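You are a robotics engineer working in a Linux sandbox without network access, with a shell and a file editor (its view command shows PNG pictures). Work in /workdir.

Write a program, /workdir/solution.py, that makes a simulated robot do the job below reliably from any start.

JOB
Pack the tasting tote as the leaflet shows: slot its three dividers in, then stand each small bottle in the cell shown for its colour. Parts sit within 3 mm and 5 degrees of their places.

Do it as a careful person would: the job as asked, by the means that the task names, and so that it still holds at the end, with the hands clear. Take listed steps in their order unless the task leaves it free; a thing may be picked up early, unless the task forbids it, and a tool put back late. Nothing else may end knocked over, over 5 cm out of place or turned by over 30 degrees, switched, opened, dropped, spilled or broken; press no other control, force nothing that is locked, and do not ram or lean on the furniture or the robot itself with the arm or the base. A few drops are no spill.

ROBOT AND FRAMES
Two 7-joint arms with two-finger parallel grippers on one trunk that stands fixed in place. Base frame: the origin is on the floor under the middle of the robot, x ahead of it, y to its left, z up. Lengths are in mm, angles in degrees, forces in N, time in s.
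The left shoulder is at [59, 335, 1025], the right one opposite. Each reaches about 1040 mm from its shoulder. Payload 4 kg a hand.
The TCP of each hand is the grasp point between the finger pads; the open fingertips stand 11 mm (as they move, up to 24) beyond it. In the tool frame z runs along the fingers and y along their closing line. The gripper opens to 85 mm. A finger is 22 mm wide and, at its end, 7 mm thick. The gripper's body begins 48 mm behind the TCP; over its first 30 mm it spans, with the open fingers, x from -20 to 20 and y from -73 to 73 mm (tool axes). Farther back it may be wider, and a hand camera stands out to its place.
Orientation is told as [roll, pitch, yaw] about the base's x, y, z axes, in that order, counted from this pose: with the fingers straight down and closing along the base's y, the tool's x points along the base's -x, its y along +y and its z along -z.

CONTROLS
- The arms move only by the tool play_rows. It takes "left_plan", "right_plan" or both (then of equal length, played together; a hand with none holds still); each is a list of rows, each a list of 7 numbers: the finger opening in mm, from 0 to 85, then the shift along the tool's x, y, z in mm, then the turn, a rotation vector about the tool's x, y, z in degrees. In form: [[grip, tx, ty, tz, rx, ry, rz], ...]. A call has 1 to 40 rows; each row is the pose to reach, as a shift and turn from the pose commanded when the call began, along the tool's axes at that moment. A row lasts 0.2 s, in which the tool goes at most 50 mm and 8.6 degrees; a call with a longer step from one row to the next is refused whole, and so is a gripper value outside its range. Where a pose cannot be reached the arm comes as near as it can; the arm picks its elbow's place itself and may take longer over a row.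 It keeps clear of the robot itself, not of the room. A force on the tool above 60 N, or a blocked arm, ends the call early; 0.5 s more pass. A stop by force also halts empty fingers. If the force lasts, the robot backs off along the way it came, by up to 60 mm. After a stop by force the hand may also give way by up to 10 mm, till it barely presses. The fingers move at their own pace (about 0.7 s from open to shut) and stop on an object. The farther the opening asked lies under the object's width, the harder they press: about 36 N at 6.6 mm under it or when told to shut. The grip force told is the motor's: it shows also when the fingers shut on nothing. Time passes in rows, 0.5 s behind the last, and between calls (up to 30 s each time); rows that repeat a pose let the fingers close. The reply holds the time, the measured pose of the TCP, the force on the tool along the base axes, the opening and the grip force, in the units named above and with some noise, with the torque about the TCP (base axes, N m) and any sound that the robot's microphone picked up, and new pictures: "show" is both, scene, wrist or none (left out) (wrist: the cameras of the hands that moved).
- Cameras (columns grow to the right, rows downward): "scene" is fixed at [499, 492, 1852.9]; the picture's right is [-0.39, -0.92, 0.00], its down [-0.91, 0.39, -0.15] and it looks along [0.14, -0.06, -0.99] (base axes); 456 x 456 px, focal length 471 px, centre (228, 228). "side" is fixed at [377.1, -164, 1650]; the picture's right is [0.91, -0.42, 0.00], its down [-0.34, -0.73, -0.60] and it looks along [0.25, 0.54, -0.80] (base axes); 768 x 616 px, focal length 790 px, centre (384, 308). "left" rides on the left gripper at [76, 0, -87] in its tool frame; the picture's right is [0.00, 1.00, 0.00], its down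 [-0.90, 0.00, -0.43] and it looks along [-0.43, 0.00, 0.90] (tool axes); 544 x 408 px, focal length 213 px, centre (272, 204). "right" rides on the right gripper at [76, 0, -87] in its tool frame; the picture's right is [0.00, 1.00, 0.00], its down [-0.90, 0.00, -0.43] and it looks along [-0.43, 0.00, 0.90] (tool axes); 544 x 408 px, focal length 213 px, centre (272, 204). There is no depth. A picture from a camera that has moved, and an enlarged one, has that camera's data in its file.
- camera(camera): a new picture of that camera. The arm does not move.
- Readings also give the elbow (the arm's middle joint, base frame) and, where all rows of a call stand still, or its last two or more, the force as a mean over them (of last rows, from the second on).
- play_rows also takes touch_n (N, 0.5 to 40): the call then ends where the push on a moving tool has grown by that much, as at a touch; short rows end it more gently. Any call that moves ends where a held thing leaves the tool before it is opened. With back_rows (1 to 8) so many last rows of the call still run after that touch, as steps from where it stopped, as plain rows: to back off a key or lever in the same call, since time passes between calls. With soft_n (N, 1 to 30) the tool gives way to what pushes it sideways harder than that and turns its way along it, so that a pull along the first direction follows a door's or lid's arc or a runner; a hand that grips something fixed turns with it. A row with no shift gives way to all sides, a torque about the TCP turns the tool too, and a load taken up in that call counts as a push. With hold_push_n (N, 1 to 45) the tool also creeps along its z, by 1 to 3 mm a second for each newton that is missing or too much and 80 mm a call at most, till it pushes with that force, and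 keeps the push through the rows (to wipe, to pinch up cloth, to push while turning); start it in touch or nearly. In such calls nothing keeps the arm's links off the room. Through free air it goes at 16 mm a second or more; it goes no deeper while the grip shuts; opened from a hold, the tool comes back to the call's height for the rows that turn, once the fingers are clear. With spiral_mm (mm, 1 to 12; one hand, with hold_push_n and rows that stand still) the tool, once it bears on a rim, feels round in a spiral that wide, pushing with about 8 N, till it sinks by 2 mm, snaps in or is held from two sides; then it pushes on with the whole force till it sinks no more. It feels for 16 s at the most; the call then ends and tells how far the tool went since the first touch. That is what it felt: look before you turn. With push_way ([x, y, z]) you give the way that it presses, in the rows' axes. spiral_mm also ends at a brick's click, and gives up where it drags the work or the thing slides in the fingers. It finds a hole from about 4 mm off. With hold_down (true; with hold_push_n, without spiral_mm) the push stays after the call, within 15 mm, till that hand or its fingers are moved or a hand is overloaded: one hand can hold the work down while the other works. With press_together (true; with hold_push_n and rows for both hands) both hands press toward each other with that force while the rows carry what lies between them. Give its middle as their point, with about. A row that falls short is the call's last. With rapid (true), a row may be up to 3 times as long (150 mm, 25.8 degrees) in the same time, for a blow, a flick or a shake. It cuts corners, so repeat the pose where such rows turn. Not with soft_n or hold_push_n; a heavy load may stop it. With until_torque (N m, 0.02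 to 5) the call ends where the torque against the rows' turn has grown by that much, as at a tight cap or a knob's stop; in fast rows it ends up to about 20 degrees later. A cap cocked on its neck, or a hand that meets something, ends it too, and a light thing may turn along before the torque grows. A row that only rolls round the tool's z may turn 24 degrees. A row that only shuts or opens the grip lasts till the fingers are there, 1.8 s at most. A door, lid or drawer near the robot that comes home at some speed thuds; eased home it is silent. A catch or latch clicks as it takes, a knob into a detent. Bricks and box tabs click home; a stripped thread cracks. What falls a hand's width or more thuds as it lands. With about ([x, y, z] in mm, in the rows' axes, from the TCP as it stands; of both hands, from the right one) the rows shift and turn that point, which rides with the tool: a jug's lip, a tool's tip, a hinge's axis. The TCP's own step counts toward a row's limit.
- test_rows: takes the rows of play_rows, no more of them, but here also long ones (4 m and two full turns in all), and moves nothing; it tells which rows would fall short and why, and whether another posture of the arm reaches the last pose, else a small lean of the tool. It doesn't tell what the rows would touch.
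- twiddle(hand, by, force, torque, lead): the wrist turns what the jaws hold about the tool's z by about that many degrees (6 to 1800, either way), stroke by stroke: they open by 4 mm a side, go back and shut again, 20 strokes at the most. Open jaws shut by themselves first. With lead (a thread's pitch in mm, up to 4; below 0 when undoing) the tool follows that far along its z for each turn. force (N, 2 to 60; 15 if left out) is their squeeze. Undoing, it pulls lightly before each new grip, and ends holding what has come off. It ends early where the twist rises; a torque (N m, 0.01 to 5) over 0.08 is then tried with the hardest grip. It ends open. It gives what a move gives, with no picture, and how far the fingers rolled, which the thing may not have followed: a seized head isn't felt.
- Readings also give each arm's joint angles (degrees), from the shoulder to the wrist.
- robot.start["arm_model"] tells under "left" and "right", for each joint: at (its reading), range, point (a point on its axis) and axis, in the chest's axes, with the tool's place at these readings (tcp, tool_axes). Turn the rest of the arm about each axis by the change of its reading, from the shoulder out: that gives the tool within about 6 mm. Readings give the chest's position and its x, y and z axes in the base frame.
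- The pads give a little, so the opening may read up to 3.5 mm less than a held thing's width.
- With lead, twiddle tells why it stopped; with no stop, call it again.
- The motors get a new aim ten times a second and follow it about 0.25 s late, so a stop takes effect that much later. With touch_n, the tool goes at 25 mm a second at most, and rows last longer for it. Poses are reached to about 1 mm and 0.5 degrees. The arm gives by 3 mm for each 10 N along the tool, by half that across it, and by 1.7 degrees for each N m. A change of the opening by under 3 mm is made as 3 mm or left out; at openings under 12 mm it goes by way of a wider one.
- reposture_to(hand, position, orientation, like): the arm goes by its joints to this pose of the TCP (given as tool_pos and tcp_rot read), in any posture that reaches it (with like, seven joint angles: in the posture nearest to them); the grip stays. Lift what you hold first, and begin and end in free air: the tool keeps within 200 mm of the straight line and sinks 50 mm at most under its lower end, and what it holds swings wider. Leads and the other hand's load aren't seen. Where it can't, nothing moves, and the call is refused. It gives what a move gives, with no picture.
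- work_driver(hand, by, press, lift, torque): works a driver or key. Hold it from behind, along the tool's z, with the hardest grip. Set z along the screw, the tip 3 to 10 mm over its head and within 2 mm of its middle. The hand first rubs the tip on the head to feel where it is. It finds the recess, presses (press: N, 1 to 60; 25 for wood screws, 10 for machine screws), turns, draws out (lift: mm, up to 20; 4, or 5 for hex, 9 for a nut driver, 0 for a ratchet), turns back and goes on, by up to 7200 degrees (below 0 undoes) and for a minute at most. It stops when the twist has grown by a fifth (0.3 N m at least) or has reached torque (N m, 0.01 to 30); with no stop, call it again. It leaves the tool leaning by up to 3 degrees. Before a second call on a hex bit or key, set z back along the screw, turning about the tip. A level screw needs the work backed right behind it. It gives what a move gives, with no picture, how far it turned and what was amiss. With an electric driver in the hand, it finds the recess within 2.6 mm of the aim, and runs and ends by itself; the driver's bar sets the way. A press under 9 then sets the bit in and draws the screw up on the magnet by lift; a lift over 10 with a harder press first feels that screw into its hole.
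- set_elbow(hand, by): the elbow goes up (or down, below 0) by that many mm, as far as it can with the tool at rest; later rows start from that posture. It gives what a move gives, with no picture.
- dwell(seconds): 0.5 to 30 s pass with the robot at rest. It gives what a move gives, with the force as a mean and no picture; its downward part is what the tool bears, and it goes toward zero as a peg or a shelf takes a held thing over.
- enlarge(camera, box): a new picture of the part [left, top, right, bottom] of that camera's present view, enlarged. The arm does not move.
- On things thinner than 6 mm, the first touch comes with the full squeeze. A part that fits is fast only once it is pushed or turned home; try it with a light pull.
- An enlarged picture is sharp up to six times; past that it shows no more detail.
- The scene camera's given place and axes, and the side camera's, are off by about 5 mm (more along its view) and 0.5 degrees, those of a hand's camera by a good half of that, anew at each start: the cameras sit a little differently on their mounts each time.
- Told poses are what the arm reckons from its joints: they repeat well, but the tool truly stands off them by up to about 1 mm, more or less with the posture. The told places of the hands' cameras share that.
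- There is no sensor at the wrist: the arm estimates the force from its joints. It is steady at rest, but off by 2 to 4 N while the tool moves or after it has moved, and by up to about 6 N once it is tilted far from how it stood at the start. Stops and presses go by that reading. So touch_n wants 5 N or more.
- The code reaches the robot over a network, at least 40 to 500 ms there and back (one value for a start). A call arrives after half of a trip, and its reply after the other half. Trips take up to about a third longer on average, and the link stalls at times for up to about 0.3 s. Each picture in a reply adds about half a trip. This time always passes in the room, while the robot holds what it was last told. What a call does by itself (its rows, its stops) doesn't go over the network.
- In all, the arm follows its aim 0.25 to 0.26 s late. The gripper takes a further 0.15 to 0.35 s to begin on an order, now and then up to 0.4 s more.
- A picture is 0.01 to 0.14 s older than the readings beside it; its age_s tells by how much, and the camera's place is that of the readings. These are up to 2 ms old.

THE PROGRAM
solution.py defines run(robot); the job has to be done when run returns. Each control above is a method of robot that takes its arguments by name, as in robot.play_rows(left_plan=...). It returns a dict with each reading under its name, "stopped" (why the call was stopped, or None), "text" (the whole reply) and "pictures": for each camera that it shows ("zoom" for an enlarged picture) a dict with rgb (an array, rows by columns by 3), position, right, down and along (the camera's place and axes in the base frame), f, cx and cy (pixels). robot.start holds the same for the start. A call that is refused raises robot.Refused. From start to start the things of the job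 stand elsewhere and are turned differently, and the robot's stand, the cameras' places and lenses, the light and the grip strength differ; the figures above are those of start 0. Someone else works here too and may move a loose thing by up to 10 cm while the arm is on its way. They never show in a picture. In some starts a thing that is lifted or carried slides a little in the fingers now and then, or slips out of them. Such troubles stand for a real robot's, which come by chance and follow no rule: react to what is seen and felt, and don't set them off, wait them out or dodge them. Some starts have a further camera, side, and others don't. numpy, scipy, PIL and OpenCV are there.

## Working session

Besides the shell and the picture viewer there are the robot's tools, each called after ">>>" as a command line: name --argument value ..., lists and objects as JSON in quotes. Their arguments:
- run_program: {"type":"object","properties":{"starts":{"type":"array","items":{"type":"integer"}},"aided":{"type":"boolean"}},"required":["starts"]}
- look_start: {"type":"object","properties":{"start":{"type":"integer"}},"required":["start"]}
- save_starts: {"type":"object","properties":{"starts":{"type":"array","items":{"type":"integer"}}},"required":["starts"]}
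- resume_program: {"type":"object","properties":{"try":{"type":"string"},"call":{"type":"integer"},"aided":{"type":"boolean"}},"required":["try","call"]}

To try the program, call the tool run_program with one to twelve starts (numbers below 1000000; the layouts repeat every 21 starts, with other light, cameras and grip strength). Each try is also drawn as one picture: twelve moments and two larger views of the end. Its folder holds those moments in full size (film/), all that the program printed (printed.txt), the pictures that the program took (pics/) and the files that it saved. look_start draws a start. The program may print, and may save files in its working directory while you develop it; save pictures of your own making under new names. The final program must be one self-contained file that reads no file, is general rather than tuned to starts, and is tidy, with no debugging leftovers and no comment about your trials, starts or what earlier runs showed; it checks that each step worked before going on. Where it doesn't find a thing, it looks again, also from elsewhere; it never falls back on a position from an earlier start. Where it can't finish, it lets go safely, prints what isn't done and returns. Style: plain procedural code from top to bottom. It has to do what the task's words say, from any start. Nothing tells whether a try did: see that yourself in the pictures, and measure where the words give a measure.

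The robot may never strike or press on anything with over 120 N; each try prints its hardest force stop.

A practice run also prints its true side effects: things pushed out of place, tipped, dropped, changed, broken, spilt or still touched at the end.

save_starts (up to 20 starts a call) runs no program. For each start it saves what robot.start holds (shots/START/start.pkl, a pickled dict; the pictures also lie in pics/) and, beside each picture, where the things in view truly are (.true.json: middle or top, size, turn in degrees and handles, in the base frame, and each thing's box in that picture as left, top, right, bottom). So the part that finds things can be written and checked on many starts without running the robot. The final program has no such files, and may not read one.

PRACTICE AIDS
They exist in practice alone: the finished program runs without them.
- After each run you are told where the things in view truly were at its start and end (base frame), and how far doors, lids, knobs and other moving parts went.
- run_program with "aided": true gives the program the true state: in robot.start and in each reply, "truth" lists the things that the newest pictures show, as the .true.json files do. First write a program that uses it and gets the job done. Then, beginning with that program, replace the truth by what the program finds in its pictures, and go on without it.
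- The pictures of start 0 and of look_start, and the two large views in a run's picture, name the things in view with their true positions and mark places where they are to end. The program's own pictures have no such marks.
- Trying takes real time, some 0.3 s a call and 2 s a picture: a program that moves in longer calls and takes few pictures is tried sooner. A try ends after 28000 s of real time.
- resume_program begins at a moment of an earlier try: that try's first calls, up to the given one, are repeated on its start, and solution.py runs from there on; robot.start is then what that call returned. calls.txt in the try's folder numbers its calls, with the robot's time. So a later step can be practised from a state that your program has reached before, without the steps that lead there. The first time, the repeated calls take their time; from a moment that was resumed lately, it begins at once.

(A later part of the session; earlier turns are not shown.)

```bash
cd /workdir; mkdir -p dev; cat > dev/common.py <<'E'
import pickle, json, numpy as np, cv2, glob, os
from PIL import Image
def load(s): return pickle.load(open(f'/workdir/shots/{s}/start.pkl','rb'))
def truth(s):
    T={}
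    for f in glob.glob(f'/workdir/shots/{s}/pics/*.true.json'):
        for t in json.load(open(f))['things']:
            T[(t['name'],tuple(t['centre']))]=t
    return list(T.values())
def save(name,img): Image.fromarray(np.asarray(img).astype(np.uint8)).save('/workdir/dev/'+name)
E
cd dev; python3 -c "
from common import *
d=load(0)
for k,v in d.items():
    if k=='pictures':
        for c,p in v.items(): print(c,{a:(b if a!='rgb' else b.shape) for a,b in p.items()})
    else: print(k,v)
for s in range(21):
    d=load(s); print(s,list(d['pictures']),d['left_tool_pos'],d['right_tool_pos'],d['left_tcp_rot'],d['right_tcp_rot'],d['chest position'], d['pictures']['scene']['position'], d['pictures']['scene']['f'], d['pictures']['left']['f'])
    for t in sorted(truth(s),key=lambda t:t['name']): print('    ',t['name'],t['centre'],t['size'],t['yaw'],t['tilt'],t['foot_top_z'])
"
```

```text
stopped None
text time: 0.0
left_tool_pos: [384.9, 533.5, 1037.2]
left_tcp_rot: [0.1, 0.2, -0.1]
left_contact_force: [0.0, 0.0, 0.0]
left_moment: [0.0, 0.0, 0.0]
left_grip_width: 85.2
left_grip_force: 0.1
left_joint angles: [-10.0, 11.7, 27.3, 96.0, -5.4, 73.7, -141.5]
left_elbow: [145.9, 350.9, 1436.0]
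right_tool_pos: [375.9, 14.3, 1103.2]
right_tcp_rot: [0.0, 0.0, 0.0]
right_contact_force: [0.0, 0.0, 0.0]
right_moment: [0.0, 0.0, 0.0]
right_grip_width: 85.2
right_grip_force: 0.2
right_joint angles: [48.1, 21.3, 1.3, 69.4, -0.5, 89.3, 133.1]
right_elbow: [165.9, -219.9, 1417.0]
chest position: [0.0, 0.1, 1024.6]
chest axes: [[1.0, 0.0004, 0.0], [-0.0004, 1.0, 0.0], [0.0, 0.0, 1.0]]
time 0.0
left_tool_pos [384.9, 533.5, 1037.2]
left_tcp_rot [0.1, 0.2, -0.1]
left_contact_force [0.0, 0.0, 0.0]
left_moment [0.0, 0.0, 0.0]
left_grip_width 85.2
left_grip_force 0.1
left_joint angles [-10.0, 11.7, 27.3, 96.0, -5.4, 73.7, -141.5]
left_elbow [145.9, 350.9, 1436.0]
right_tool_pos [375.9, 14.3, 1103.2]
right_tcp_rot [0.0, 0.0, 0.0]
right_contact_force [0.0, 0.0, 0.0]
right_moment [0.0, 0.0, 0.0]
right_grip_width 85.2
right_grip_force 0.2
right_joint angles [48.1, 21.3, 1.3, 69.4, -0.5, 89.3, 133.1]
right_elbow [165.9, -219.9, 1417.0]
chest position [0.0, 0.1, 1024.6]
chest axes [[1.0, 0.0004, 0.0], [-0.0004, 1.0, 0.0], [0.0, 0.0, 1.0]]
scene {'position': array([ 499. ,  492. , 1852.9]), 'right': array([-0.3922, -0.9199,  0.    ]), 'down': array([-0.9094,  0.3877, -0.1505]), 'along': array([ 0.1384, -0.059 , -0.9886]), 'f': 470.8, 'cx': 228.0, 'cy': 228.0, 'age_s': 0.076, 'rgb': (456, 456, 3)}
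right {'position': array([ 299.8,   14.4, 1190.9]), 'right': array([-0.0012,  1.    , -0.0024]), 'down': array([0.9031, 0.0021, 0.4294]), 'along': array([ 0.4294, -0.0017, -0.9031]), 'f': 213.1, 'cx': 272.0, 'cy': 204.0, 'age_s': 0.089, 'rgb': (408, 544, 3)}
left {'position': array([ 309.6,  531.9, 1123.9]), 'right': array([ 0.0016,  1.    , -0.0018]), 'down': array([ 9.050e-01, -7.000e-04,  4.254e-01]), 'along': array([ 0.4254, -0.0023, -0.905 ]), 'f': 213.1, 'cx': 272.0, 'cy': 204.0, 'age_s': 0.069, 'rgb': (408, 544, 3)}
side {'position': array([ 377.1, -164. , 1650. ]), 'right': array([ 0.9073, -0.4204,  0.    ]), 'down': array([-0.3371, -0.7276, -0.5975]), 'along': array([ 0.2512,  0.5421, -0.8019]), 'f': 790.4, 'cx': 384.0, 'cy': 308.0, 'age_s': 0.079, 'rgb': (616, 768, 3)}
arm_model {'left': {'at': [-10.0, 11.75, 27.26, 96.02, -5.37, 73.74, -141.54], 'range': [[-175.0, 175.0], [-126.0, 126.0], [-175.0, 175.0], [2.0, 145.0], [-175.0, 175.0], [-117.0, 117.0], [-175.0, 175.0]], 'point': [[60.0, 330.0, -128.4], [59.1, 335.3, 0.0], [100.1, 349.0, 206.0], [146.1, 351.4, 411.4], [306.7, 470.3, 351.8], [386.5, 533.2, 321.9], [385.9, 533.2, 154.4]], 'axis': [[0.0, 0.0, -1.0], [-0.1736, 0.9848, 0.0], [0.2005, 0.0353, 0.9791], [-0.5959, 0.7976, 0.0933], [0.7523, 0.5951, -0.2827], [-0.6196, 0.7849, 0.0035], [-0.0043, 0.001, -1.0]], 'slides': [False, False, False, False, False, False, False], 'tcp': [385.3, 533.4, 12.4], 'tool_axes': [[-1.0, 0.0029, 0.0043], [0.0029, 1.0, 0.001], [-0.0043, 0.001, -1.0]]}, 'right': {'at': [48.08, 21.28, 1.28, 69.45, -0.47, 89.28, 133.12], 'range': [[-175.0, 175.0], [-126.0, 126.0], [-175.0, 175.0], [2.0, 145.0], [-175.0, 175.0], [-117.0, 117.0], [-175.0, 175.0]], 'point': [[60.0, -330.0, -128.4], [64.0, -333.6, 0.0], [119.8, -281.0, 196.0], [166.1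, -219.9, 392.0], [303.9, -63.4, 389.3], [376.2, 14.1, 388.0], [376.1, 14.2, 220.5]], 'axis': [[0.0, 0.0, 1.0], [-0.7441, 0.6681, 0.0], [-0.2425, -0.2701, -0.9318], [-0.73, 0.6834, -0.0081], [-0.6835, -0.7299, 0.0126], [-0.7299, 0.6835, 0.0001], [0.0001, 0.0, 1.0]], 'slides': [False, False, False, False, False, False, False], 'tcp': [376.0, 14.2, 78.5], 'tool_axes': [[-1.0, 0.0001, 0.0001], [0.0001, 1.0, 0.0], [-0.0001, 0.0, -1.0]]}}
0 ['scene', 'right', 'left', 'side'] [384.9, 533.5, 1037.2] [375.9, 14.3, 1103.2] [0.1, 0.2, -0.1] [0.0, 0.0, 0.0] [0.0, 0.1, 1024.6] [ 499.   492.  1852.9] 470.8 213.1
     divider stand [625.0, 640.0, 754.0] [119.0, 150.0, 28.0] -123.0 0 [740.0, 768.0]
     long divider [650.0, 679.0, 809.0] [176.0, 4.0, 122.0] -33.0 2 [748.0, 870.0]
     short divider [626.0, 641.0, 798.0] [119.0, 4.0, 100.0] -33.0 2 [748.0, 848.0]
     short divider [602.0, 603.0, 798.0] [119.0, 4.0, 100.0] -33.0 2 [748.0, 848.0]
     small blueberry bottle [548.0, 292.0, 832.0] [49.0, 49.0, 185.0] 154.0 0 [740.0, 925.0]
     small dandelion bottle [593.0, 68.0, 832.0] [49.0, 49.0, 185.0] 148.0 0 [740.0, 925.0]
     small elderberry bottle [591.0, 373.0, 832.0] [49.0, 49.0, 185.0] 7.0 0 [740.0, 925.0]
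     small gooseberry bottle [679.0, 97.0, 832.0] [49.0, 49.0, 185.0] -126.0 0 [740.0, 925.0]
     small raspberry bottle [747.0, 218.0, 832.0] [49.0, 49.0, 185.0] -26.0 0 [740.0, 925.0]
     small rosehip bottle [564.0, 157.0, 832.0] [49.0, 49.0, 185.0] 18.0 0 [740.0, 925.0]
     tasting tote [737.0, 382.0, 784.0] [211.0, 131.0, 88.0] -89.0 0 [740.0, 828.0]
1 ['scene', 'right', 'left', 'side'] [436.9, 532.7, 1069.4] [376.0, 8.1, 1112.8] [0.0, 0.0, 0.0] [0.0, 0.0, 0.0] [-0.0, -0.0, 1024.6] [ 485.3  392.2 1882.7] 352.5 213.1
     divider stand [603.0, 682.0, 754.0] [119.0, 150.0, 28.0] -60.0 0 [740.0, 768.0]
     long divider [580.0, 722.0, 809.0] [176.0, 4.0, 122.0] 30.0 2 [748.0, 870.0]
     short divider [602.0, 683.0, 798.0] [119.0, 4.0, 100.0] 30.0 2 [748.0, 848.0]
     short divider [625.0, 644.0, 798.0] [119.0, 4.0, 100.0] 30.0 2 [748.0, 848.0]
     small blueberry bottle [549.0, 215.0, 832.0] [49.0, 49.0, 185.0] 111.0 0 [740.0, 925.0]
     small dandelion bottle [507.0, 56.0, 832.0] [49.0, 49.0, 185.0] -176.0 0 [740.0, 925.0]
     small elderberry bottle [601.0, 537.0, 832.0] [49.0, 49.0, 185.0] 77.0 0 [740.0, 925.0]
     small gooseberry bottle [719.0, 258.0, 832.0] [49.0, 49.0, 185.0] 69.0 0 [740.0, 925.0]
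     small raspberry bottle [610.0, 81.0, 832.0] [49.0, 49.0, 185.0] 25.0 0 [740.0, 925.0]
     small rosehip bottle [612.0, 442.0, 832.0] [49.0, 49.0, 185.0] -165.0 0 [740.0, 925.0]
     tasting tote [777.0, 434.0, 784.0] [211.0, 131.0, 88.0] 166.0 0 [740.0, 828.0]
2 ['scene', 'right', 'left', 'side'] [461.4, 478.4, 1066.4] [373.6, 49.6, 1076.5] [0.1, -0.1, 0.0] [0.0, 0.0, 0.0] [0.1, 0.0, 1024.6] [ 469.3  222.1 1796.8] 432.4 213.1
     divider stand [622.0, 607.0, 754.0] [119.0, 150.0, 28.0] -82.0 0 [740.0, 768.0]
     long divider [615.0, 653.0, 809.0] [176.0, 4.0, 122.0] 8.0 2 [748.0, 870.0]
     short divider [621.0, 608.0, 798.0] [119.0, 4.0, 100.0] 8.0 2 [748.0, 848.0]
     short divider [627.0, 564.0, 798.0] [119.0, 4.0, 100.0] 8.0 2 [748.0, 848.0]
     small blueberry bottle [526.0, 410.0, 832.0] [49.0, 49.0, 185.0] 109.0 0 [740.0, 925.0]
     small dandelion bottle [797.0, -12.0, 832.0] [49.0, 49.0, 185.0] 47.0 0 [740.0, 925.0]
     small elderberry bottle [611.0, 183.0, 832.0] [49.0, 49.0, 185.0] 94.0 0 [740.0, 925.0]
     small gooseberry bottle [769.0, 177.0, 832.0] [49.0, 49.0, 185.0] -131.0 0 [740.0, 925.0]
     small raspberry bottle [641.0, 45.0, 832.0] [49.0, 49.0, 185.0] 55.0 0 [740.0, 925.0]
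     small rosehip bottle [522.0, -76.0, 832.0] [49.0, 49.0, 185.0] -62.0 0 [740.0, 925.0]
     tasting tote [713.0, 376.0, 784.0] [211.0, 131.0, 88.0] 132.0 0 [740.0, 828.0]
3 ['scene', 'right', 'left', 'side'] [237.3, 771.2, 1036.9] [512.0, -476.3, 987.6] [0.0, 0.0, 0.0] [0.0, 0.0, 0.0] [-0.0, -0.1, 1024.8] [ 158.7   58.8 2034.8] 564.7 213.1
     long divider [653.0, 672.0, 809.0] [176.0, 4.0, 122.0] 18.0 2 [748.0, 870.0]
     short divider [668.0, 629.0, 798.0] [119.0, 4.0, 100.0] 18.0 2 [748.0, 848.0]
     short divider [682.0, 586.0, 798.0] [119.0, 4.0, 100.0] 18.0 2 [748.0, 848.0]
     small blueberry bottle [539.0, 487.0, 832.0] [49.0, 49.0, 185.0] 101.0 0 [740.0, 925.0]
     small dandelion bottle [570.0, 295.0, 832.0] [49.0, 49.0, 185.0] 94.0 0 [740.0, 925.0]
     small elderberry bottle [582.0, -93.0, 832.0] [49.0, 49.0, 185.0] 77.0 0 [740.0, 925.0]
     small gooseberry bottle [748.0, 127.0, 832.0] [49.0, 49.0, 185.0] 122.0 0 [740.0, 925.0]
     small raspberry bottle [571.0, 67.0, 832.0] [49.0, 49.0, 185.0] 10.0 0 [740.0, 925.0]
     small rosehip bottle [732.0, -72.0, 832.0] [49.0, 49.0, 185.0] -163.0 0 [740.0, 925.0]
     tasting tote [750.0, 389.0, 784.0] [211.0, 131.0, 88.0] 121.0 0 [740.0, 828.0]
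4 ['scene', 'right', 'left', 'side'] [448.4, 432.1, 1065.9] [511.3, -479.4, 1065.1] [0.0, 0.0, 0.0] [0.0, 0.0, 0.0] [0.1, -0.3, 1024.7] [ 239.    -4.1 1941.5] 615.3 213.1
     divider stand [674.0, 631.0, 754.0] [119.0, 150.0, 28.0] -68.0 0 [740.0, 768.0]
     long divider [657.0, 675.0, 809.0] [176.0, 4.0, 122.0] 22.0 2 [748.0, 870.0]
     short divider [674.0, 633.0, 798.0] [119.0, 4.0, 100.0] 22.0 2 [748.0, 848.0]
     short divider [691.0, 591.0, 798.0] [119.0, 4.0, 100.0] 22.0 2 [748.0, 848.0]
     small blueberry bottle [730.0, 55.0, 832.0] [49.0, 49.0, 185.0] -26.0 0 [740.0, 925.0]
     small dandelion bottle [551.0, 155.0, 832.0] [49.0, 49.0, 185.0] -53.0 0 [740.0, 925.0]
     small elderberry bottle [564.0, 382.0, 832.0] [49.0, 49.0, 185.0] -145.0 0 [740.0, 925.0]
     small gooseberry bottle [774.0, 167.0, 832.0] [49.0, 49.0, 185.0] -39.0 0 [740.0, 925.0]
     small raspberry bottle [539.0, 64.0, 832.0] [49.0, 49.0, 185.0] -125.0 0 [740.0, 925.0]
     small rosehip bottle [642.0, 105.0, 832.0] [49.0, 49.0, 185.0] -57.0 0 [740.0, 925.0]
     tasting tote [697.0, 366.0, 784.0] [211.0, 131.0, 88.0] -93.0 0 [740.0, 828.0]
5 ['scene', 'right', 'left', 'side'] [468.4, 417.0, 1055.4] [454.4, -68.7, 1111.4] [0.0, -0.1, 0.0] [0.0, -0.1, 0.1] [0.0, -0.1, 1024.6] [ 382.5  210.9 1794.9] 490.4 213.1
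     divider stand [649.0, 527.0, 754.0] [119.0, 150.0, 28.0] -87.0 0 [740.0, 768.0]
     long divider [647.0, 574.0, 809.0] [176.0, 4.0, 122.0] 3.0 2 [748.0, 870.0]
     short divider [649.0, 529.0, 798.0] [119.0, 4.0, 100.0] 3.0 2 [748.0, 848.0]
     short divider [651.0, 484.0, 798.0] [119.0, 4.0, 100.0] 3.0 2 [748.0, 848.0]
     small blueberry bottle [577.0, 87.0, 832.0] [49.0, 49.0, 185.0] 178.0 0 [740.0, 925.0]
     small dandelion bottle [652.0, -94.0, 832.0] [49.0, 49.0, 185.0] 158.0 0 [740.0, 925.0]
     small elderberry bottle [655.0, 51.0, 832.0] [49.0, 49.0, 185.0] 14.0 0 [740.0, 925.0]
     small gooseberry bottle [759.0, -44.0, 832.0] [49.0, 49.0, 185.0] -57.0 0 [740.0, 925.0]
     small raspberry bottle [807.0, 98.0, 832.0] [49.0, 49.0, 185.0] -115.0 0 [740.0, 925.0]
     small rosehip bottle [548.0, 263.0, 832.0] [49.0, 49.0, 185.0] 6.0 0 [740.0, 925.0]
     tasting tote [711.0, 296.0, 784.0] [211.0, 131.0, 88.0] 115.0 0 [740.0, 828.0]
6 ['scene', 'right', 'left', 'side'] [414.5, 553.9, 1117.2] [374.4, 38.5, 1016.2] [0.0, 0.0, -0.1] [0.0, 0.0, 0.0] [0.2, 0.0, 1024.8] [ 234.9  354.1 1757.7] 394.9 213.1
     long divider [670.0, 679.0, 809.0] [176.0, 4.0, 122.0] 0.0 2 [748.0, 870.0]
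     short divider [671.0, 634.0, 798.0] [119.0, 4.0, 100.0] 0.0 2 [748.0, 848.0]
     short divider [671.0, 589.0, 798.0] [119.0, 4.0, 100.0] 0.0 2 [748.0, 848.0]
     small blueberry bottle [630.0, 154.0, 832.0] [49.0, 49.0, 185.0] 133.0 0 [740.0, 925.0]
     small dandelion bottle [702.0, -62.0, 832.0] [49.0, 49.0, 185.0] 159.0 0 [740.0, 925.0]
     small elderberry bottle [555.0, 410.0, 832.0] [49.0, 49.0, 185.0] -78.0 0 [740.0, 925.0]
     small gooseberry bottle [735.0, 168.0, 832.0] [49.0, 49.0, 185.0] 111.0 0 [740.0, 925.0]
     small raspberry bottle [530.0, -2.0, 832.0] [49.0, 49.0, 185.0] -98.0 0 [740.0, 925.0]
     small rosehip bottle [790.0, 32.0, 832.0] [49.0, 49.0, 185.0] 0.0 0 [740.0, 925.0]
     tasting tote [708.0, 373.0, 784.0] [211.0, 131.0, 88.0] -103.0 0 [740.0, 828.0]
7 ['scene', 'right', 'left', 'side'] [424.7, 579.1, 1026.4] [376.3, 3.0, 1072.2] [0.0, 0.0, 0.0] [0.1, -0.1, -0.2] [0.1, 0.1, 1024.8] [ 372.3  441.4 1768. ] 413.5 213.1
     divider stand [684.0, 631.0, 754.0] [119.0, 150.0, 28.0] -101.0 0 [740.0, 768.0]
     long divider [693.0, 677.0, 809.0] [176.0, 4.0, 122.0] -11.0 2 [748.0, 870.0]
     short divider [684.0, 633.0, 798.0] [119.0, 4.0, 100.0] -11.0 2 [748.0, 848.0]
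     short divider [675.0, 589.0, 798.0] [119.0, 4.0, 100.0] -11.0 2 [748.0, 848.0]
     small blueberry bottle [556.0, 203.0, 832.0] [49.0, 49.0, 185.0] 131.0 0 [740.0, 925.0]
     small dandelion bottle [628.0, -106.0, 832.0] [49.0, 49.0, 185.0] 6.0 0 [740.0, 925.0]
     small elderberry bottle [751.0, 234.0, 832.0] [49.0, 49.0, 185.0] 49.0 0 [740.0, 925.0]
     small gooseberry bottle [695.0, 136.0, 832.0] [49.0, 49.0, 185.0] 61.0 0 [740.0, 925.0]
     small raspberry bottle [603.0, 60.0, 832.0] [49.0, 49.0, 185.0] 136.0 0 [740.0, 925.0]
     small rosehip bottle [775.0, 67.0, 832.0] [49.0, 49.0, 185.0] -1.0 0 [740.0, 925.0]
     tasting tote [646.0, 403.0, 784.0] [211.0, 131.0, 88.0] -140.0 0 [740.0, 828.0]
8 ['scene', 'right', 'left', 'side'] [489.9, 492.3, 1090.0] [501.7, -505.3, 1104.2] [0.2, -0.1, 0.1] [0.0, 0.0, 0.0] [0.1, 0.1, 1024.8] [ 736.7 -248.3 1981.3] 626.4 213.1
     divider stand [618.0, 505.0, 754.0] [119.0, 150.0, 28.0] -117.0 0 [740.0, 768.0]
     long divider [639.0, 547.0, 809.0] [176.0, 4.0, 122.0] -27.0 2 [748.0, 870.0]
     short divider [619.0, 507.0, 798.0] [119.0, 4.0, 100.0] -27.0 2 [748.0, 848.0]
     short divider [598.0, 467.0, 798.0] [119.0, 4.0, 100.0] -27.0 2 [748.0, 848.0]
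     small blueberry bottle [562.0, 300.0, 832.0] [49.0, 49.0, 185.0] -165.0 0 [740.0, 925.0]
     small dandelion bottle [535.0, -7.0, 832.0] [49.0, 49.0, 185.0] 151.0 0 [740.0, 925.0]
     small elderberry bottle [757.0, 144.0, 832.0] [49.0, 49.0, 185.0] -161.0 0 [740.0, 925.0]
     small gooseberry bottle [623.0, -37.0, 832.0] [49.0, 49.0, 185.0] -1.0 0 [740.0, 925.0]
     small raspberry bottle [623.0, 120.0, 832.0] [49.0, 49.0, 185.0] -145.0 0 [740.0, 925.0]
     small rosehip bottle [707.0, 25.0, 832.0] [49.0, 49.0, 185.0] 35.0 0 [740.0, 925.0]
     tasting tote [716.0, 271.0, 784.0] [211.0, 131.0, 88.0] -177.0 0 [740.0, 828.0]
9 ['scene', 'right', 'left', 'side'] [348.1, 484.5, 1013.3] [451.9, 84.2, 1057.6] [0.0, 0.0, 0.0] [0.0, 0.0, 0.0] [0.1, -0.1, 1024.8] [ 512.3  655.3 1789.6] 342.0 213.1
     divider stand [612.0, 709.0, 754.0] [119.0, 150.0, 28.0] -67.0 0 [740.0, 768.0]
     long divider [593.0, 752.0, 809.0] [176.0, 4.0, 122.0] 23.0 2 [748.0, 870.0]
     short divider [611.0, 710.0, 798.0] [119.0, 4.0, 100.0] 23.0 2 [748.0, 848.0]
     short divider [629.0, 669.0, 798.0] [119.0, 4.0, 100.0] 23.0 2 [748.0, 848.0]
     small blueberry bottle [520.0, 501.0, 832.0] [49.0, 49.0, 185.0] 127.0 0 [740.0, 925.0]
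     small dandelion bottle [589.0, -17.0, 832.0] [49.0, 49.0, 185.0] 13.0 0 [740.0, 925.0]
     small elderberry bottle [753.0, 257.0, 832.0] [49.0, 49.0, 185.0] -16.0 0 [740.0, 925.0]
     small gooseberry bottle [642.0, 121.0, 832.0] [49.0, 49.0, 185.0] -42.0 0 [740.0, 925.0]
     small raspberry bottle [552.0, 402.0, 832.0] [49.0, 49.0, 185.0] -162.0 0 [740.0, 925.0]
     small rosehip bottle [599.0, 220.0, 832.0] [49.0, 49.0, 185.0] -130.0 0 [740.0, 925.0]
     tasting tote [715.0, 484.0, 784.0] [211.0, 131.0, 88.0] 66.0 0 [740.0, 828.0]
10 ['scene', 'right', 'left', 'side'] [366.3, 535.4, 1028.9] [519.8, -449.1, 1025.7] [0.0, 0.0, 0.0] [0.1, 0.1, 0.1] [-0.1, -0.1, 1024.8] [1021.4  122.8 2341.4] 433.1 213.1
     divider stand [599.0, 675.0, 754.0] [119.0, 150.0, 28.0] -85.0 0 [740.0, 768.0]
     long divider [595.0, 721.0, 809.0] [176.0, 4.0, 122.0] 5.0 2 [748.0, 870.0]
     short divider [599.0, 676.0, 798.0] [119.0, 4.0, 100.0] 5.0 2 [748.0, 848.0]
     short divider [603.0, 631.0, 798.0] [119.0, 4.0, 100.0] 5.0 2 [748.0, 848.0]
     small blueberry bottle [614.0, 217.0, 832.0] [49.0, 49.0, 185.0] -66.0 0 [740.0, 925.0]
     small dandelion bottle [558.0, 324.0, 832.0] [49.0, 49.0, 185.0] 119.0 0 [740.0, 925.0]
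     small elderberry bottle [603.0, 65.0, 832.0] [49.0, 49.0, 185.0] -79.0 0 [740.0, 925.0]
     small gooseberry bottle [562.0, -27.0, 832.0] [49.0, 49.0, 185.0] -92.0 0 [740.0, 925.0]
     small raspberry bottle [662.0, 323.0, 832.0] [49.0, 49.0, 185.0] -125.0 0 [740.0, 925.0]
     small rosehip bottle [728.0, 62.0, 832.0] [49.0, 49.0, 185.0] 38.0 0 [740.0, 925.0]
     tasting tote [668.0, 483.0, 784.0] [211.0, 131.0, 88.0] 168.0 0 [740.0, 828.0]
11 ['scene', 'right', 'left', 'side'] [465.3, 420.2, 1066.5] [376.0, -12.0, 1061.3] [-0.1, 0.0, 0.1] [0.0, 0.0, 0.1] [0.1, -0.1, 1024.8] [ 395.7  513.  1761.8] 403.7 213.1
     divider stand [665.0, 615.0, 754.0] [119.0, 150.0, 28.0] -117.0 0 [740.0, 768.0]
     long divider [686.0, 657.0, 809.0] [176.0, 4.0, 122.0] -27.0 2 [748.0, 870.0]
     short divider [666.0, 617.0, 798.0] [119.0, 4.0, 100.0] -27.0 2 [748.0, 848.0]
     short divider [646.0, 576.0, 798.0] [119.0, 4.0, 100.0] -27.0 2 [748.0, 848.0]
     small blueberry bottle [807.0, 74.0, 832.0] [49.0, 49.0, 185.0] -72.0 0 [740.0, 925.0]
     small dandelion bottle [568.0, -88.0, 832.0] [49.0, 49.0, 185.0] 3.0 0 [740.0, 925.0]
     small elderberry bottle [691.0, 204.0, 832.0] [49.0, 49.0, 185.0] -157.0 0 [740.0, 925.0]
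     small gooseberry bottle [515.0, 161.0, 832.0] [49.0, 49.0, 185.0] -38.0 0 [740.0, 925.0]
     small raspberry bottle [636.0, 45.0, 832.0] [49.0, 49.0, 185.0] -69.0 0 [740.0, 925.0]
     small rosehip bottle [518.0, 460.0, 832.0] [49.0, 49.0, 185.0] 64.0 0 [740.0, 925.0]
     tasting tote [706.0, 382.0, 784.0] [211.0, 131.0, 88.0] -83.0 0 [740.0, 828.0]
12 ['scene', 'right', 'left', 'side'] [491.3, 429.5, 1026.2] [507.8, -487.3, 1072.5] [0.0, 0.0, 0.1] [0.0, 0.1, 0.0] [-0.0, 0.0, 1024.9] [ 165.   247.6 2285.9] 626.4 213.1
     divider stand [615.0, 623.0, 754.0] [119.0, 150.0, 28.0] -108.0 0 [740.0, 768.0]
     long divider [630.0, 668.0, 809.0] [176.0, 4.0, 122.0] -18.0 2 [748.0, 870.0]
     short divider [616.0, 625.0, 798.0] [119.0, 4.0, 100.0] -18.0 2 [748.0, 848.0]
     short divider [601.0, 582.0, 798.0] [119.0, 4.0, 100.0] -18.0 2 [748.0, 848.0]
     small blueberry bottle [532.0, 256.0, 832.0] [49.0, 49.0, 185.0] 16.0 0 [740.0, 925.0]
     small dandelion bottle [645.0, 184.0, 832.0] [49.0, 49.0, 185.0] 100.0 0 [740.0, 925.0]
     small elderberry bottle [612.0, -35.0, 832.0] [49.0, 49.0, 185.0] -164.0 0 [740.0, 925.0]
     small gooseberry bottle [749.0, -83.0, 832.0] [49.0, 49.0, 185.0] -1.0 0 [740.0, 925.0]
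     small raspberry bottle [575.0, 52.0, 832.0] [49.0, 49.0, 185.0] 156.0 0 [740.0, 925.0]
     small rosehip bottle [614.0, 418.0, 832.0] [49.0, 49.0, 185.0] -21.0 0 [740.0, 925.0]
     tasting tote [742.0, 415.0, 784.0] [211.0, 131.0, 88.0] 93.0 0 [740.0, 828.0]
13 ['scene', 'right', 'left', 'side'] [493.7, 523.9, 1025.8] [520.4, -449.0, 1086.9] [0.1, -0.1, -0.1] [0.0, -0.1, 0.1] [-0.1, -0.1, 1024.8] [ 234.2  343.8 2343. ] 626.4 213.1
     divider stand [589.0, 737.0, 754.0] [119.0, 150.0, 28.0] -108.0 0 [740.0, 768.0]
     long divider [604.0, 781.0, 809.0] [176.0, 4.0, 122.0] -18.0 2 [748.0, 870.0]
     short divider [590.0, 738.0, 798.0] [119.0, 4.0, 100.0] -18.0 2 [748.0, 848.0]
     short divider [576.0, 695.0, 798.0] [119.0, 4.0, 100.0] -18.0 2 [748.0, 848.0]
     small blueberry bottle [625.0, 166.0, 832.0] [49.0, 49.0, 185.0] 19.0 0 [740.0, 925.0]
     small dandelion bottle [618.0, 75.0, 832.0] [49.0, 49.0, 185.0] 74.0 0 [740.0, 925.0]
     small elderberry bottle [638.0, 255.0, 832.0] [49.0, 49.0, 185.0] 53.0 0 [740.0, 925.0]
     small gooseberry bottle [793.0, 171.0, 832.0] [49.0, 49.0, 185.0] -62.0 0 [740.0, 925.0]
     small raspberry bottle [556.0, 406.0, 832.0] [49.0, 49.0, 185.0] -166.0 0 [740.0, 925.0]
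     small rosehip bottle [788.0, 270.0, 832.0] [49.0, 49.0, 185.0] 120.0 0 [740.0, 925.0]
     tasting tote [731.0, 449.0, 784.0] [211.0, 131.0, 88.0] -173.0 0 [740.0, 828.0]
14 ['scene', 'right', 'left', 'side'] [488.6, 572.6, 1023.5] [375.6, 1.2, 1082.3] [0.0, -0.2, 0.0] [0.1, 0.1, -0.1] [-0.0, 0.1, 1024.8] [ 321.9  354.6 1813.7] 446.0 213.1
     divider stand [602.0, 527.0, 754.0] [119.0, 150.0, 28.0] -84.0 0 [740.0, 768.0]
     long divider [597.0, 573.0, 809.0] [176.0, 4.0, 122.0] 6.0 2 [748.0, 870.0]
     short divider [602.0, 528.0, 798.0] [119.0, 4.0, 100.0] 6.0 2 [748.0, 848.0]
     short divider [607.0, 484.0, 798.0] [119.0, 4.0, 100.0] 6.0 2 [748.0, 848.0]
     small blueberry bottle [534.0, 138.0, 832.0] [49.0, 49.0, 185.0] 0.0 0 [740.0, 925.0]
     small dandelion bottle [673.0, 97.0, 832.0] [49.0, 49.0, 185.0] 150.0 0 [740.0, 925.0]
     small elderberry bottle [616.0, 182.0, 832.0] [49.0, 49.0, 185.0] 111.0 0 [740.0, 925.0]
     small gooseberry bottle [583.0, 16.0, 832.0] [49.0, 49.0, 185.0] 78.0 0 [740.0, 925.0]
     small raspberry bottle [685.0, -70.0, 832.0] [49.0, 49.0, 185.0] 102.0 0 [740.0, 925.0]
     small rosehip bottle [534.0, -112.0, 832.0] [49.0, 49.0, 185.0] -76.0 0 [740.0, 925.0]
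     tasting tote [673.0, 373.0, 784.0] [211.0, 131.0, 88.0] -3.0 0 [740.0, 828.0]
15 ['scene', 'right', 'left', 'side'] [470.4, 564.0, 1053.0] [374.0, 42.1, 987.6] [0.0, 0.0, 0.0] [0.0, 0.0, 0.0] [0.2, -0.1, 1024.7] [ 290.9  294.7 1746.3] 516.4 213.1
     divider stand [619.0, 554.0, 754.0] [119.0, 150.0, 28.0] -98.0 0 [740.0, 768.0]
     long divider [626.0, 600.0, 809.0] [176.0, 4.0, 122.0] -8.0 2 [748.0, 870.0]
     short divider [619.0, 555.0, 798.0] [119.0, 4.0, 100.0] -8.0 2 [748.0, 848.0]
     short divider [613.0, 511.0, 798.0] [119.0, 4.0, 100.0] -8.0 2 [748.0, 848.0]
     small blueberry bottle [626.0, 183.0, 832.0] [49.0, 49.0, 185.0] -81.0 0 [740.0, 925.0]
     small dandelion bottle [550.0, 85.0, 832.0] [49.0, 49.0, 185.0] 77.0 0 [740.0, 925.0]
     small elderberry bottle [712.0, 168.0, 832.0] [49.0, 49.0, 185.0] 137.0 0 [740.0, 925.0]
     small gooseberry bottle [556.0, -8.0, 832.0] [49.0, 49.0, 185.0] -176.0 0 [740.0, 925.0]
     small raspberry bottle [535.0, 268.0, 832.0] [49.0, 49.0, 185.0] -11.0 0 [740.0, 925.0]
     small rosehip bottle [649.0, 11.0, 832.0] [49.0, 49.0, 185.0] 12.0 0 [740.0, 925.0]
     tasting tote [738.0, 352.0, 784.0] [211.0, 131.0, 88.0] -159.0 0 [740.0, 828.0]
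16 ['scene', 'right', 'left', 'side'] [413.6, 471.4, 1082.8] [375.9, 12.2, 1013.7] [0.0, 0.0, 0.0] [0.0, 0.0, 0.1] [-0.1, -0.1, 1024.9] [ 593.4  395.8 1834.7] 377.9 213.1
     divider stand [586.0, 661.0, 754.0] [119.0, 150.0, 28.0] -103.0 0 [740.0, 768.0]
     long divider [597.0, 707.0, 809.0] [176.0, 4.0, 122.0] -13.0 2 [748.0, 870.0]
     short divider [587.0, 663.0, 798.0] [119.0, 4.0, 100.0] -13.0 2 [748.0, 848.0]
     short divider [577.0, 619.0, 798.0] [119.0, 4.0, 100.0] -13.0 2 [748.0, 848.0]
     small blueberry bottle [607.0, 247.0, 832.0] [49.0, 49.0, 185.0] -108.0 0 [740.0, 925.0]
     small dandelion bottle [577.0, 28.0, 832.0] [49.0, 49.0, 185.0] 153.0 0 [740.0, 925.0]
     small elderberry bottle [699.0, 268.0, 832.0] [49.0, 49.0, 185.0] -17.0 0 [740.0, 925.0]
     small gooseberry bottle [711.0, -63.0, 832.0] [49.0, 49.0, 185.0] 84.0 0 [740.0, 925.0]
     small raspberry bottle [695.0, 185.0, 832.0] [49.0, 49.0, 185.0] 57.0 0 [740.0, 925.0]
     small rosehip bottle [874.0, 49.0, 832.0] [49.0, 49.0, 185.0] 29.0 0 [740.0, 925.0]
     tasting tote [755.0, 417.0, 784.0] [211.0, 131.0, 88.0] -6.0 0 [740.0, 828.0]
17 ['scene', 'right', 'left', 'side'] [442.6, 457.0, 1086.5] [375.3, -25.0, 1054.5] [0.0, -0.1, 0.0] [0.0, -0.1, 0.0] [0.2, 0.2, 1025.0] [ 460.6  578.3 1765.3] 449.8 213.1
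     divider stand [710.0, 568.0, 754.0] [119.0, 150.0, 28.0] -96.0 0 [740.0, 768.0]
     long divider [715.0, 615.0, 809.0] [176.0, 4.0, 122.0] -6.0 2 [748.0, 870.0]
     short divider [710.0, 570.0, 798.0] [119.0, 4.0, 100.0] -6.0 2 [748.0, 848.0]
     short divider [705.0, 525.0, 798.0] [119.0, 4.0, 100.0] -6.0 2 [748.0, 848.0]
     small blueberry bottle [599.0, 426.0, 832.0] [49.0, 49.0, 185.0] 99.0 0 [740.0, 925.0]
     small dandelion bottle [753.0, 166.0, 832.0] [49.0, 49.0, 185.0] -132.0 0 [740.0, 925.0]
     small elderberry bottle [559.0, 1.0, 832.0] [49.0, 49.0, 185.0] -32.0 0 [740.0, 925.0]
     small gooseberry bottle [590.0, 137.0, 832.0] [49.0, 49.0, 185.0] 155.0 0 [740.0, 925.0]
     small raspberry bottle [678.0, -25.0, 832.0] [49.0, 49.0, 185.0] -70.0 0 [740.0, 925.0]
     small rosehip bottle [843.0, 182.0, 832.0] [49.0, 49.0, 185.0] -64.0 0 [740.0, 925.0]
     tasting tote [736.0, 365.0, 784.0] [211.0, 131.0, 88.0] 72.0 0 [740.0, 828.0]
18 ['scene', 'right', 'left', 'side'] [482.6, 422.4, 1011.6] [376.5, -11.8, 1047.0] [0.0, 0.0, 0.1] [0.1, 0.0, 0.0] [-0.2, 0.1, 1024.9] [ 453.7  356.  1794.5] 483.0 213.1
     divider stand [648.0, 549.0, 754.0] [119.0, 150.0, 28.0] -82.0 0 [740.0, 768.0]
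     long divider [642.0, 595.0, 809.0] [176.0, 4.0, 122.0] 8.0 2 [748.0, 870.0]
     short divider [648.0, 550.0, 798.0] [119.0, 4.0, 100.0] 8.0 2 [748.0, 848.0]
     short divider [654.0, 506.0, 798.0] [119.0, 4.0, 100.0] 8.0 2 [748.0, 848.0]
     small blueberry bottle [570.0, 153.0, 832.0] [49.0, 49.0, 185.0] -134.0 0 [740.0, 925.0]
     small dandelion bottle [822.0, 285.0, 832.0] [49.0, 49.0, 185.0] -10.0 0 [740.0, 925.0]
     small elderberry bottle [611.0, -42.0, 832.0] [49.0, 49.0, 185.0] 8.0 0 [740.0, 925.0]
     small gooseberry bottle [627.0, 34.0, 832.0] [49.0, 49.0, 185.0] -14.0 0 [740.0, 925.0]
     small raspberry bottle [813.0, 78.0, 832.0] [49.0, 49.0, 185.0] -103.0 0 [740.0, 925.0]
     small rosehip bottle [696.0, 139.0, 832.0] [49.0, 49.0, 185.0] -130.0 0 [740.0, 925.0]
     tasting tote [605.0, 335.0, 784.0] [211.0, 131.0, 88.0] -106.0 0 [740.0, 828.0]
19 ['scene', 'right', 'left', 'side'] [500.8, 427.4, 1036.4] [375.7, -20.3, 1057.2] [0.0, 0.0, -0.1] [0.0, -0.1, -0.1] [0.1, 0.1, 1024.7] [ 667.   566.9 1796. ] 425.7 213.1
     divider stand [603.0, 624.0, 754.0] [119.0, 150.0, 28.0] -71.0 0 [740.0, 768.0]
     long divider [588.0, 668.0, 809.0] [176.0, 4.0, 122.0] 19.0 2 [748.0, 870.0]
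     short divider [602.0, 625.0, 798.0] [119.0, 4.0, 100.0] 19.0 2 [748.0, 848.0]
     short divider [617.0, 582.0, 798.0] [119.0, 4.0, 100.0] 19.0 2 [748.0, 848.0]
     small blueberry bottle [718.0, -38.0, 832.0] [49.0, 49.0, 185.0] 38.0 0 [740.0, 925.0]
     small dandelion bottle [586.0, 267.0, 832.0] [49.0, 49.0, 185.0] -173.0 0 [740.0, 925.0]
     small elderberry bottle [600.0, 109.0, 832.0] [49.0, 49.0, 185.0] -146.0 0 [740.0, 925.0]
     small gooseberry bottle [694.0, 193.0, 832.0] [49.0, 49.0, 185.0] -124.0 0 [740.0, 925.0]
     small raspberry bottle [624.0, 18.0, 832.0] [49.0, 49.0, 185.0] -141.0 0 [740.0, 925.0]
     small rosehip bottle [582.0, 384.0, 832.0] [49.0, 49.0, 185.0] 100.0 0 [740.0, 925.0]
     tasting tote [706.0, 411.0, 784.0] [211.0, 131.0, 88.0] 93.0 0 [740.0, 828.0]
20 ['scene', 'right', 'left', 'side'] [435.8, 450.8, 1046.3] [453.1, -77.0, 1109.9] [0.0, 0.0, 0.0] [0.1, -0.1, 0.1] [0.0, -0.2, 1024.8] [ 728.4  412.3 1831.8] 388.6 213.1
     divider stand [724.0, 604.0, 754.0] [119.0, 150.0, 28.0] -102.0 0 [740.0, 768.0]
     long divider [733.0, 650.0, 809.0] [176.0, 4.0, 122.0] -12.0 2 [748.0, 870.0]
     short divider [724.0, 606.0, 798.0] [119.0, 4.0, 100.0] -12.0 2 [748.0, 848.0]
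     short divider [715.0, 561.0, 798.0] [119.0, 4.0, 100.0] -12.0 2 [748.0, 848.0]
     small blueberry bottle [562.0, -21.0, 832.0] [49.0, 49.0, 185.0] -72.0 0 [740.0, 925.0]
     small dandelion bottle [532.0, 200.0, 832.0] [49.0, 49.0, 185.0] 150.0 0 [740.0, 925.0]
     small elderberry bottle [681.0, -69.0, 832.0] [49.0, 49.0, 185.0] -154.0 0 [740.0, 925.0]
     small gooseberry bottle [609.0, 80.0, 832.0] [49.0, 49.0, 185.0] -87.0 0 [740.0, 925.0]
     small raspberry bottle [716.0, 165.0, 832.0] [49.0, 49.0, 185.0] 6.0 0 [740.0, 925.0]
     small rosehip bottle [847.0, 104.0, 832.0] [49.0, 49.0, 185.0] 179.0 0 [740.0, 925.0]
     tasting tote [691.0, 372.0, 784.0] [211.0, 131.0, 88.0] -133.0 0 [740.0, 828.0]
```

```bash
cd /workdir/dev; python3 -c "
from common import *
def mont(cam,ss,w,h,cols,name):
    ims=[]
    for s in ss:
        d=load(s)
        if cam in d['pictures']:
            im=d['pictures'][cam]['rgb']; im=cv2.resize(im,(w,h),interpolation=cv2.INTER_AREA)
        else: im=np.zeros((h,w,3),np.uint8)
        im=im.copy(); cv2.putText(im,str(s),(5,20),0,0.7,(255,0,255),2); ims.append(im)
    while len(ims)%cols: ims.append(np.zeros((h,w,3),np.uint8))
    save(name,np.vstack([np.hstack(ims[i:i+cols]) for i in range(0,len(ims),cols)]))
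mont('scene',range(12),456,456,4,'m_scene1.png')
mont('scene',range(12,24),456,456,4,'m_scene2.png')
mont('side',range(12),480,385,4,'m_side1.png')
for s in range(40):
    d=load(s); print(s,[(c,p['rgb'].shape[:2],p['f']) for c,p in d['pictures'].items()], d['pictures']['scene']['position'], d['pictures'].get('side',{}).get('position'), [t['centre']+[t['yaw']] for t in truth(s) if 'tote' in t['name']])
"
```

```text
0 [('scene', (456, 456), 470.8), ('right', (408, 544), 213.1), ('left', (408, 544), 213.1), ('side', (616, 768), 790.4)] [ 499.   492.  1852.9] [ 377.1 -164.  1650. ] [[737.0, 382.0, 784.0, -89.0]]
1 [('scene', (456, 456), 352.5), ('right', (408, 544), 213.1), ('left', (408, 544), 213.1), ('side', (616, 768), 846.2)] [ 485.3  392.2 1882.7] [ 243.  1419.1 1620.1] [[777.0, 434.0, 784.0, 166.0]]
2 [('scene', (456, 456), 432.4), ('right', (408, 544), 213.1), ('left', (408, 544), 213.1), ('side', (616, 768), 613.6)] [ 469.3  222.1 1796.8] [ 469.3 -326.  1542.9] [[713.0, 376.0, 784.0, 132.0]]
3 [('scene', (456, 456), 564.7), ('right', (408, 544), 213.1), ('left', (408, 544), 213.1), ('side', (616, 768), 846.2)] [ 158.7   58.8 2034.8] [-171.1 1451.  2136.4] [[750.0, 389.0, 784.0, 121.0]]
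4 [('scene', (456, 456), 615.3), ('right', (408, 544), 213.1), ('left', (408, 544), 213.1), ('side', (616, 768), 653.1)] [ 239.    -4.1 1941.5] [ 486.3  930.3 1621.1] [[697.0, 366.0, 784.0, -93.0]]
5 [('scene', (456, 456), 490.4), ('right', (408, 544), 213.1), ('left', (408, 544), 213.1), ('side', (616, 768), 677.2)] [ 382.5  210.9 1794.9] [ 520.   911.2 1505.5] [[711.0, 296.0, 784.0, 115.0]]
6 [('scene', (456, 456), 394.9), ('right', (408, 544), 213.1), ('left', (408, 544), 213.1), ('side', (616, 768), 644.8)] [ 234.9  354.1 1757.7] [ 476.  1024.7 1429.8] [[708.0, 373.0, 784.0, -103.0]]
7 [('scene', (456, 456), 413.5), ('right', (408, 544), 213.1), ('left', (408, 544), 213.1), ('side', (616, 768), 595.8)] [ 372.3  441.4 1768. ] [ 457.2 -245.1 1622.9] [[646.0, 403.0, 784.0, -140.0]]
8 [('scene', (456, 456), 626.4), ('right', (408, 544), 213.1), ('left', (408, 544), 213.1), ('side', (616, 768), 697.4)] [ 736.7 -248.3 1981.3] [ 650.6  952.4 1520.9] [[716.0, 271.0, 784.0, -177.0]]
9 [('scene', (456, 456), 342.0), ('right', (408, 544), 213.1), ('left', (408, 544), 213.1), ('side', (616, 768), 846.2)] [ 512.3  655.3 1789.6] [ 391.3 1446.6 2170.2] [[715.0, 484.0, 784.0, 66.0]]
10 [('scene', (456, 456), 433.1), ('right', (408, 544), 213.1), ('left', (408, 544), 213.1), ('side', (616, 768), 640.1)] [1021.4  122.8 2341.4] [ 379.4  902.9 1686.1] [[668.0, 483.0, 784.0, 168.0]]
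11 [('scene', (456, 456), 403.7), ('right', (408, 544), 213.1), ('left', (408, 544), 213.1), ('side', (616, 768), 661.0)] [ 395.7  513.  1761.8] [ 637.9 -434.  1442.1] [[706.0, 382.0, 784.0, -83.0]]
12 [('scene', (456, 456), 626.4), ('right', (408, 544), 213.1), ('left', (408, 544), 213.1), ('side', (616, 768), 526.5)] [ 165.   247.6 2285.9] [ 873.2  924.5 1566.7] [[742.0, 415.0, 784.0, 93.0]]
13 [('scene', (456, 456), 626.4), ('right', (408, 544), 213.1), ('left', (408, 544), 213.1), ('side', (616, 768), 537.7)] [ 234.2  343.8 2343. ] [  27.4 -350.  1721. ] [[731.0, 449.0, 784.0, -173.0]]
14 [('scene', (456, 456), 446.0), ('right', (408, 544), 213.1), ('left', (408, 544), 213.1), ('side', (616, 768), 613.8)] [ 321.9  354.6 1813.7] [ 754.4  882.6 1583.5] [[673.0, 373.0, 784.0, -3.0]]
15 [('scene', (456, 456), 516.4), ('right', (408, 544), 213.1), ('left', (408, 544), 213.1), ('side', (616, 768), 752.3)] [ 290.9  294.7 1746.3] [ 444.8 -369.6 1465.5] [[738.0, 352.0, 784.0, -159.0]]
16 [('scene', (456, 456), 377.9), ('right', (408, 544), 213.1), ('left', (408, 544), 213.1), ('side', (616, 768), 684.4)] [ 593.4  395.8 1834.7] [ 410.2 -251.3 1588.4] [[755.0, 417.0, 784.0, -6.0]]
17 [('scene', (456, 456), 449.8), ('right', (408, 544), 213.1), ('left', (408, 544), 213.1), ('side', (616, 768), 689.8)] [ 460.6  578.3 1765.3] [ 521.7 -423.8 1458.3] [[736.0, 365.0, 784.0, 72.0]]
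18 [('scene', (456, 456), 483.0), ('right', (408, 544), 213.1), ('left', (408, 544), 213.1), ('side', (616, 768), 803.6)] [ 453.7  356.  1794.5] [ 276.3 -351.1 1441. ] [[605.0, 335.0, 784.0, -106.0]]
19 [('scene', (456, 456), 425.7), ('right', (408, 544), 213.1), ('left', (408, 544), 213.1), ('side', (616, 768), 775.9)] [ 667.   566.9 1796. ] [ 444.3 -425.9 1392.3] [[706.0, 411.0, 784.0, 93.0]]
20 [('scene', (456, 456), 388.6), ('right', (408, 544), 213.1), ('left', (408, 544), 213.1), ('side', (616, 768), 679.1)] [ 728.4  412.3 1831.8] [ 379.9  863.3 1572.1] [[691.0, 372.0, 784.0, -133.0]]
21 [('scene', (456, 456), 473.8), ('right', (408, 544), 213.1), ('left', (408, 544), 213.1), ('side', (616, 768), 846.2)] [ 461.7  594.8 1812.3] [ 354.6 1228.1 1822.5] [[737.0, 382.0, 784.0, -89.0]]
22 [('scene', (456, 456), 435.0), ('right', (408, 544), 213.1), ('left', (408, 544), 213.1), ('side', (616, 768), 663.0)] [ 517.2  610.4 1802.9] [ 323.9 -112.6 1596. ] [[777.0, 434.0, 784.0, 166.0]]
23 [('scene', (456, 456), 434.1), ('right', (408, 544), 213.1), ('left', (408, 544), 213.1), ('side', (616, 768), 846.2)] [ 502.3  203.  1801.6] [ 222.9 -586.2 2247.1] [[713.0, 376.0, 784.0, 132.0]]
24 [('scene', (456, 456), 428.2), ('right', (408, 544), 213.1), ('left', (408, 544), 213.1), ('side', (616, 768), 711.9)] [ 450.4  288.9 1886.4] [ 496.5 -485.8 1484.1] [[750.0, 388.0, 784.0, 121.0]]
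25 [('scene', (456, 456), 421.4), ('right', (408, 544), 213.1), ('left', (408, 544), 213.1), ('side', (616, 768), 778.8)] [ 484.9  499.6 1824.2] [ 130.9  988.8 1379.7] [[697.0, 366.0, 784.0, -93.0]]
26 [('scene', (456, 456), 477.0), ('right', (408, 544), 213.1), ('left', (408, 544), 213.1), ('side', (616, 768), 720.3)] [ 419.4  330.2 1813.9] [ 497.   994.2 1399. ] [[711.0, 296.0, 784.0, 115.0]]
27 [('scene', (456, 456), 598.8), ('right', (408, 544), 213.1), ('left', (408, 544), 213.1), ('side', (616, 768), 846.2)] [ 309.7   54.  2126.4] [ 252.6 -500.8 1828.9] [[708.0, 373.0, 784.0, -103.0]]
28 [('scene', (456, 456), 423.4), ('right', (408, 544), 213.1), ('left', (408, 544), 213.1), ('side', (616, 768), 685.0)] [ 402.1  292.9 1792.3] [ 382.5 -426.3 1390.7] [[646.0, 403.0, 784.0, -140.0]]
29 [('scene', (456, 456), 488.5), ('right', (408, 544), 213.1), ('left', (408, 544), 213.1), ('side', (616, 768), 696.8)] [ 458.1  337.6 1833.4] [ 517.3 1012.6 1441.9] [[716.0, 271.0, 784.0, -177.0]]
30 [('scene', (456, 456), 459.9), ('right', (408, 544), 213.1), ('left', (408, 544), 213.1), ('side', (616, 768), 682.4)] [ 382.3  232.1 1796.6] [ 581.2 1129.6 1417.3] [[715.0, 484.0, 784.0, 66.0]]
31 [('scene', (456, 456), 351.4), ('right', (408, 544), 213.1), ('left', (408, 544), 213.1), ('side', (616, 768), 567.5)] [ 440.2  438.5 1905.6] [ 672.6 1145.6 1483.1] [[668.0, 483.0, 784.0, 168.0]]
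32 [('scene', (456, 456), 448.2), ('right', (408, 544), 213.1), ('left', (408, 544), 213.1), ('side', (616, 768), 662.3)] [ 411.1  387.7 1790.3] [ 414.5 -432.8 1382.1] [[706.0, 382.0, 784.0, -83.0]]
33 [('scene', (456, 456), 414.2), ('right', (408, 544), 213.1), ('left', (408, 544), 213.1), ('side', (616, 768), 846.2)] [ 610.5  433.2 1829.8] [ 286.  -460.  1881.7] [[742.0, 414.0, 784.0, 93.0]]
34 [('scene', (456, 456), 535.7), ('right', (408, 544), 213.1), ('left', (408, 544), 213.1), ('side', (616, 768), 533.4)] [ 350.7  447.3 1978.8] [ -19.6 -327.  1688.1] [[730.0, 449.0, 784.0, -173.0]]
35 [('scene', (456, 456), 432.9), ('right', (408, 544), 213.1), ('left', (408, 544), 213.1), ('side', (616, 768), 682.6)] [ 380.7  479.9 1804.1] [ 251.7 -212.5 1674.6] [[672.0, 374.0, 784.0, -3.0]]
36 [('scene', (456, 456), 584.3), ('right', (408, 544), 213.1), ('left', (408, 544), 213.1), ('side', (616, 768), 589.6)] [ 403.2 -282.8 1886.4] [1067.7  620.9 1662.7] [[738.0, 352.0, 784.0, -159.0]]
37 [('scene', (456, 456), 607.0), ('right', (408, 544), 213.1), ('left', (408, 544), 213.1), ('side', (616, 768), 846.2)] [ 292.1  625.1 2098.5] [ 494.1 -428.3 1925. ] [[755.0, 417.0, 784.0, -6.0]]
38 [('scene', (456, 456), 404.9), ('right', (408, 544), 213.1), ('left', (408, 544), 213.1), ('side', (616, 768), 731.8)] [ 417.9  417.5 1797.6] [ 421.7 -438.5 1407.5] [[736.0, 365.0, 784.0, 72.0]]
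39 [('scene', (456, 456), 626.4), ('right', (408, 544), 213.1), ('left', (408, 544), 213.1), ('side', (616, 768), 757.9)] [ 856.5  681.6 2067.8] [ 410.2 -381.4 1475.7] [[605.0, 335.0, 784.0, -106.0]]
```

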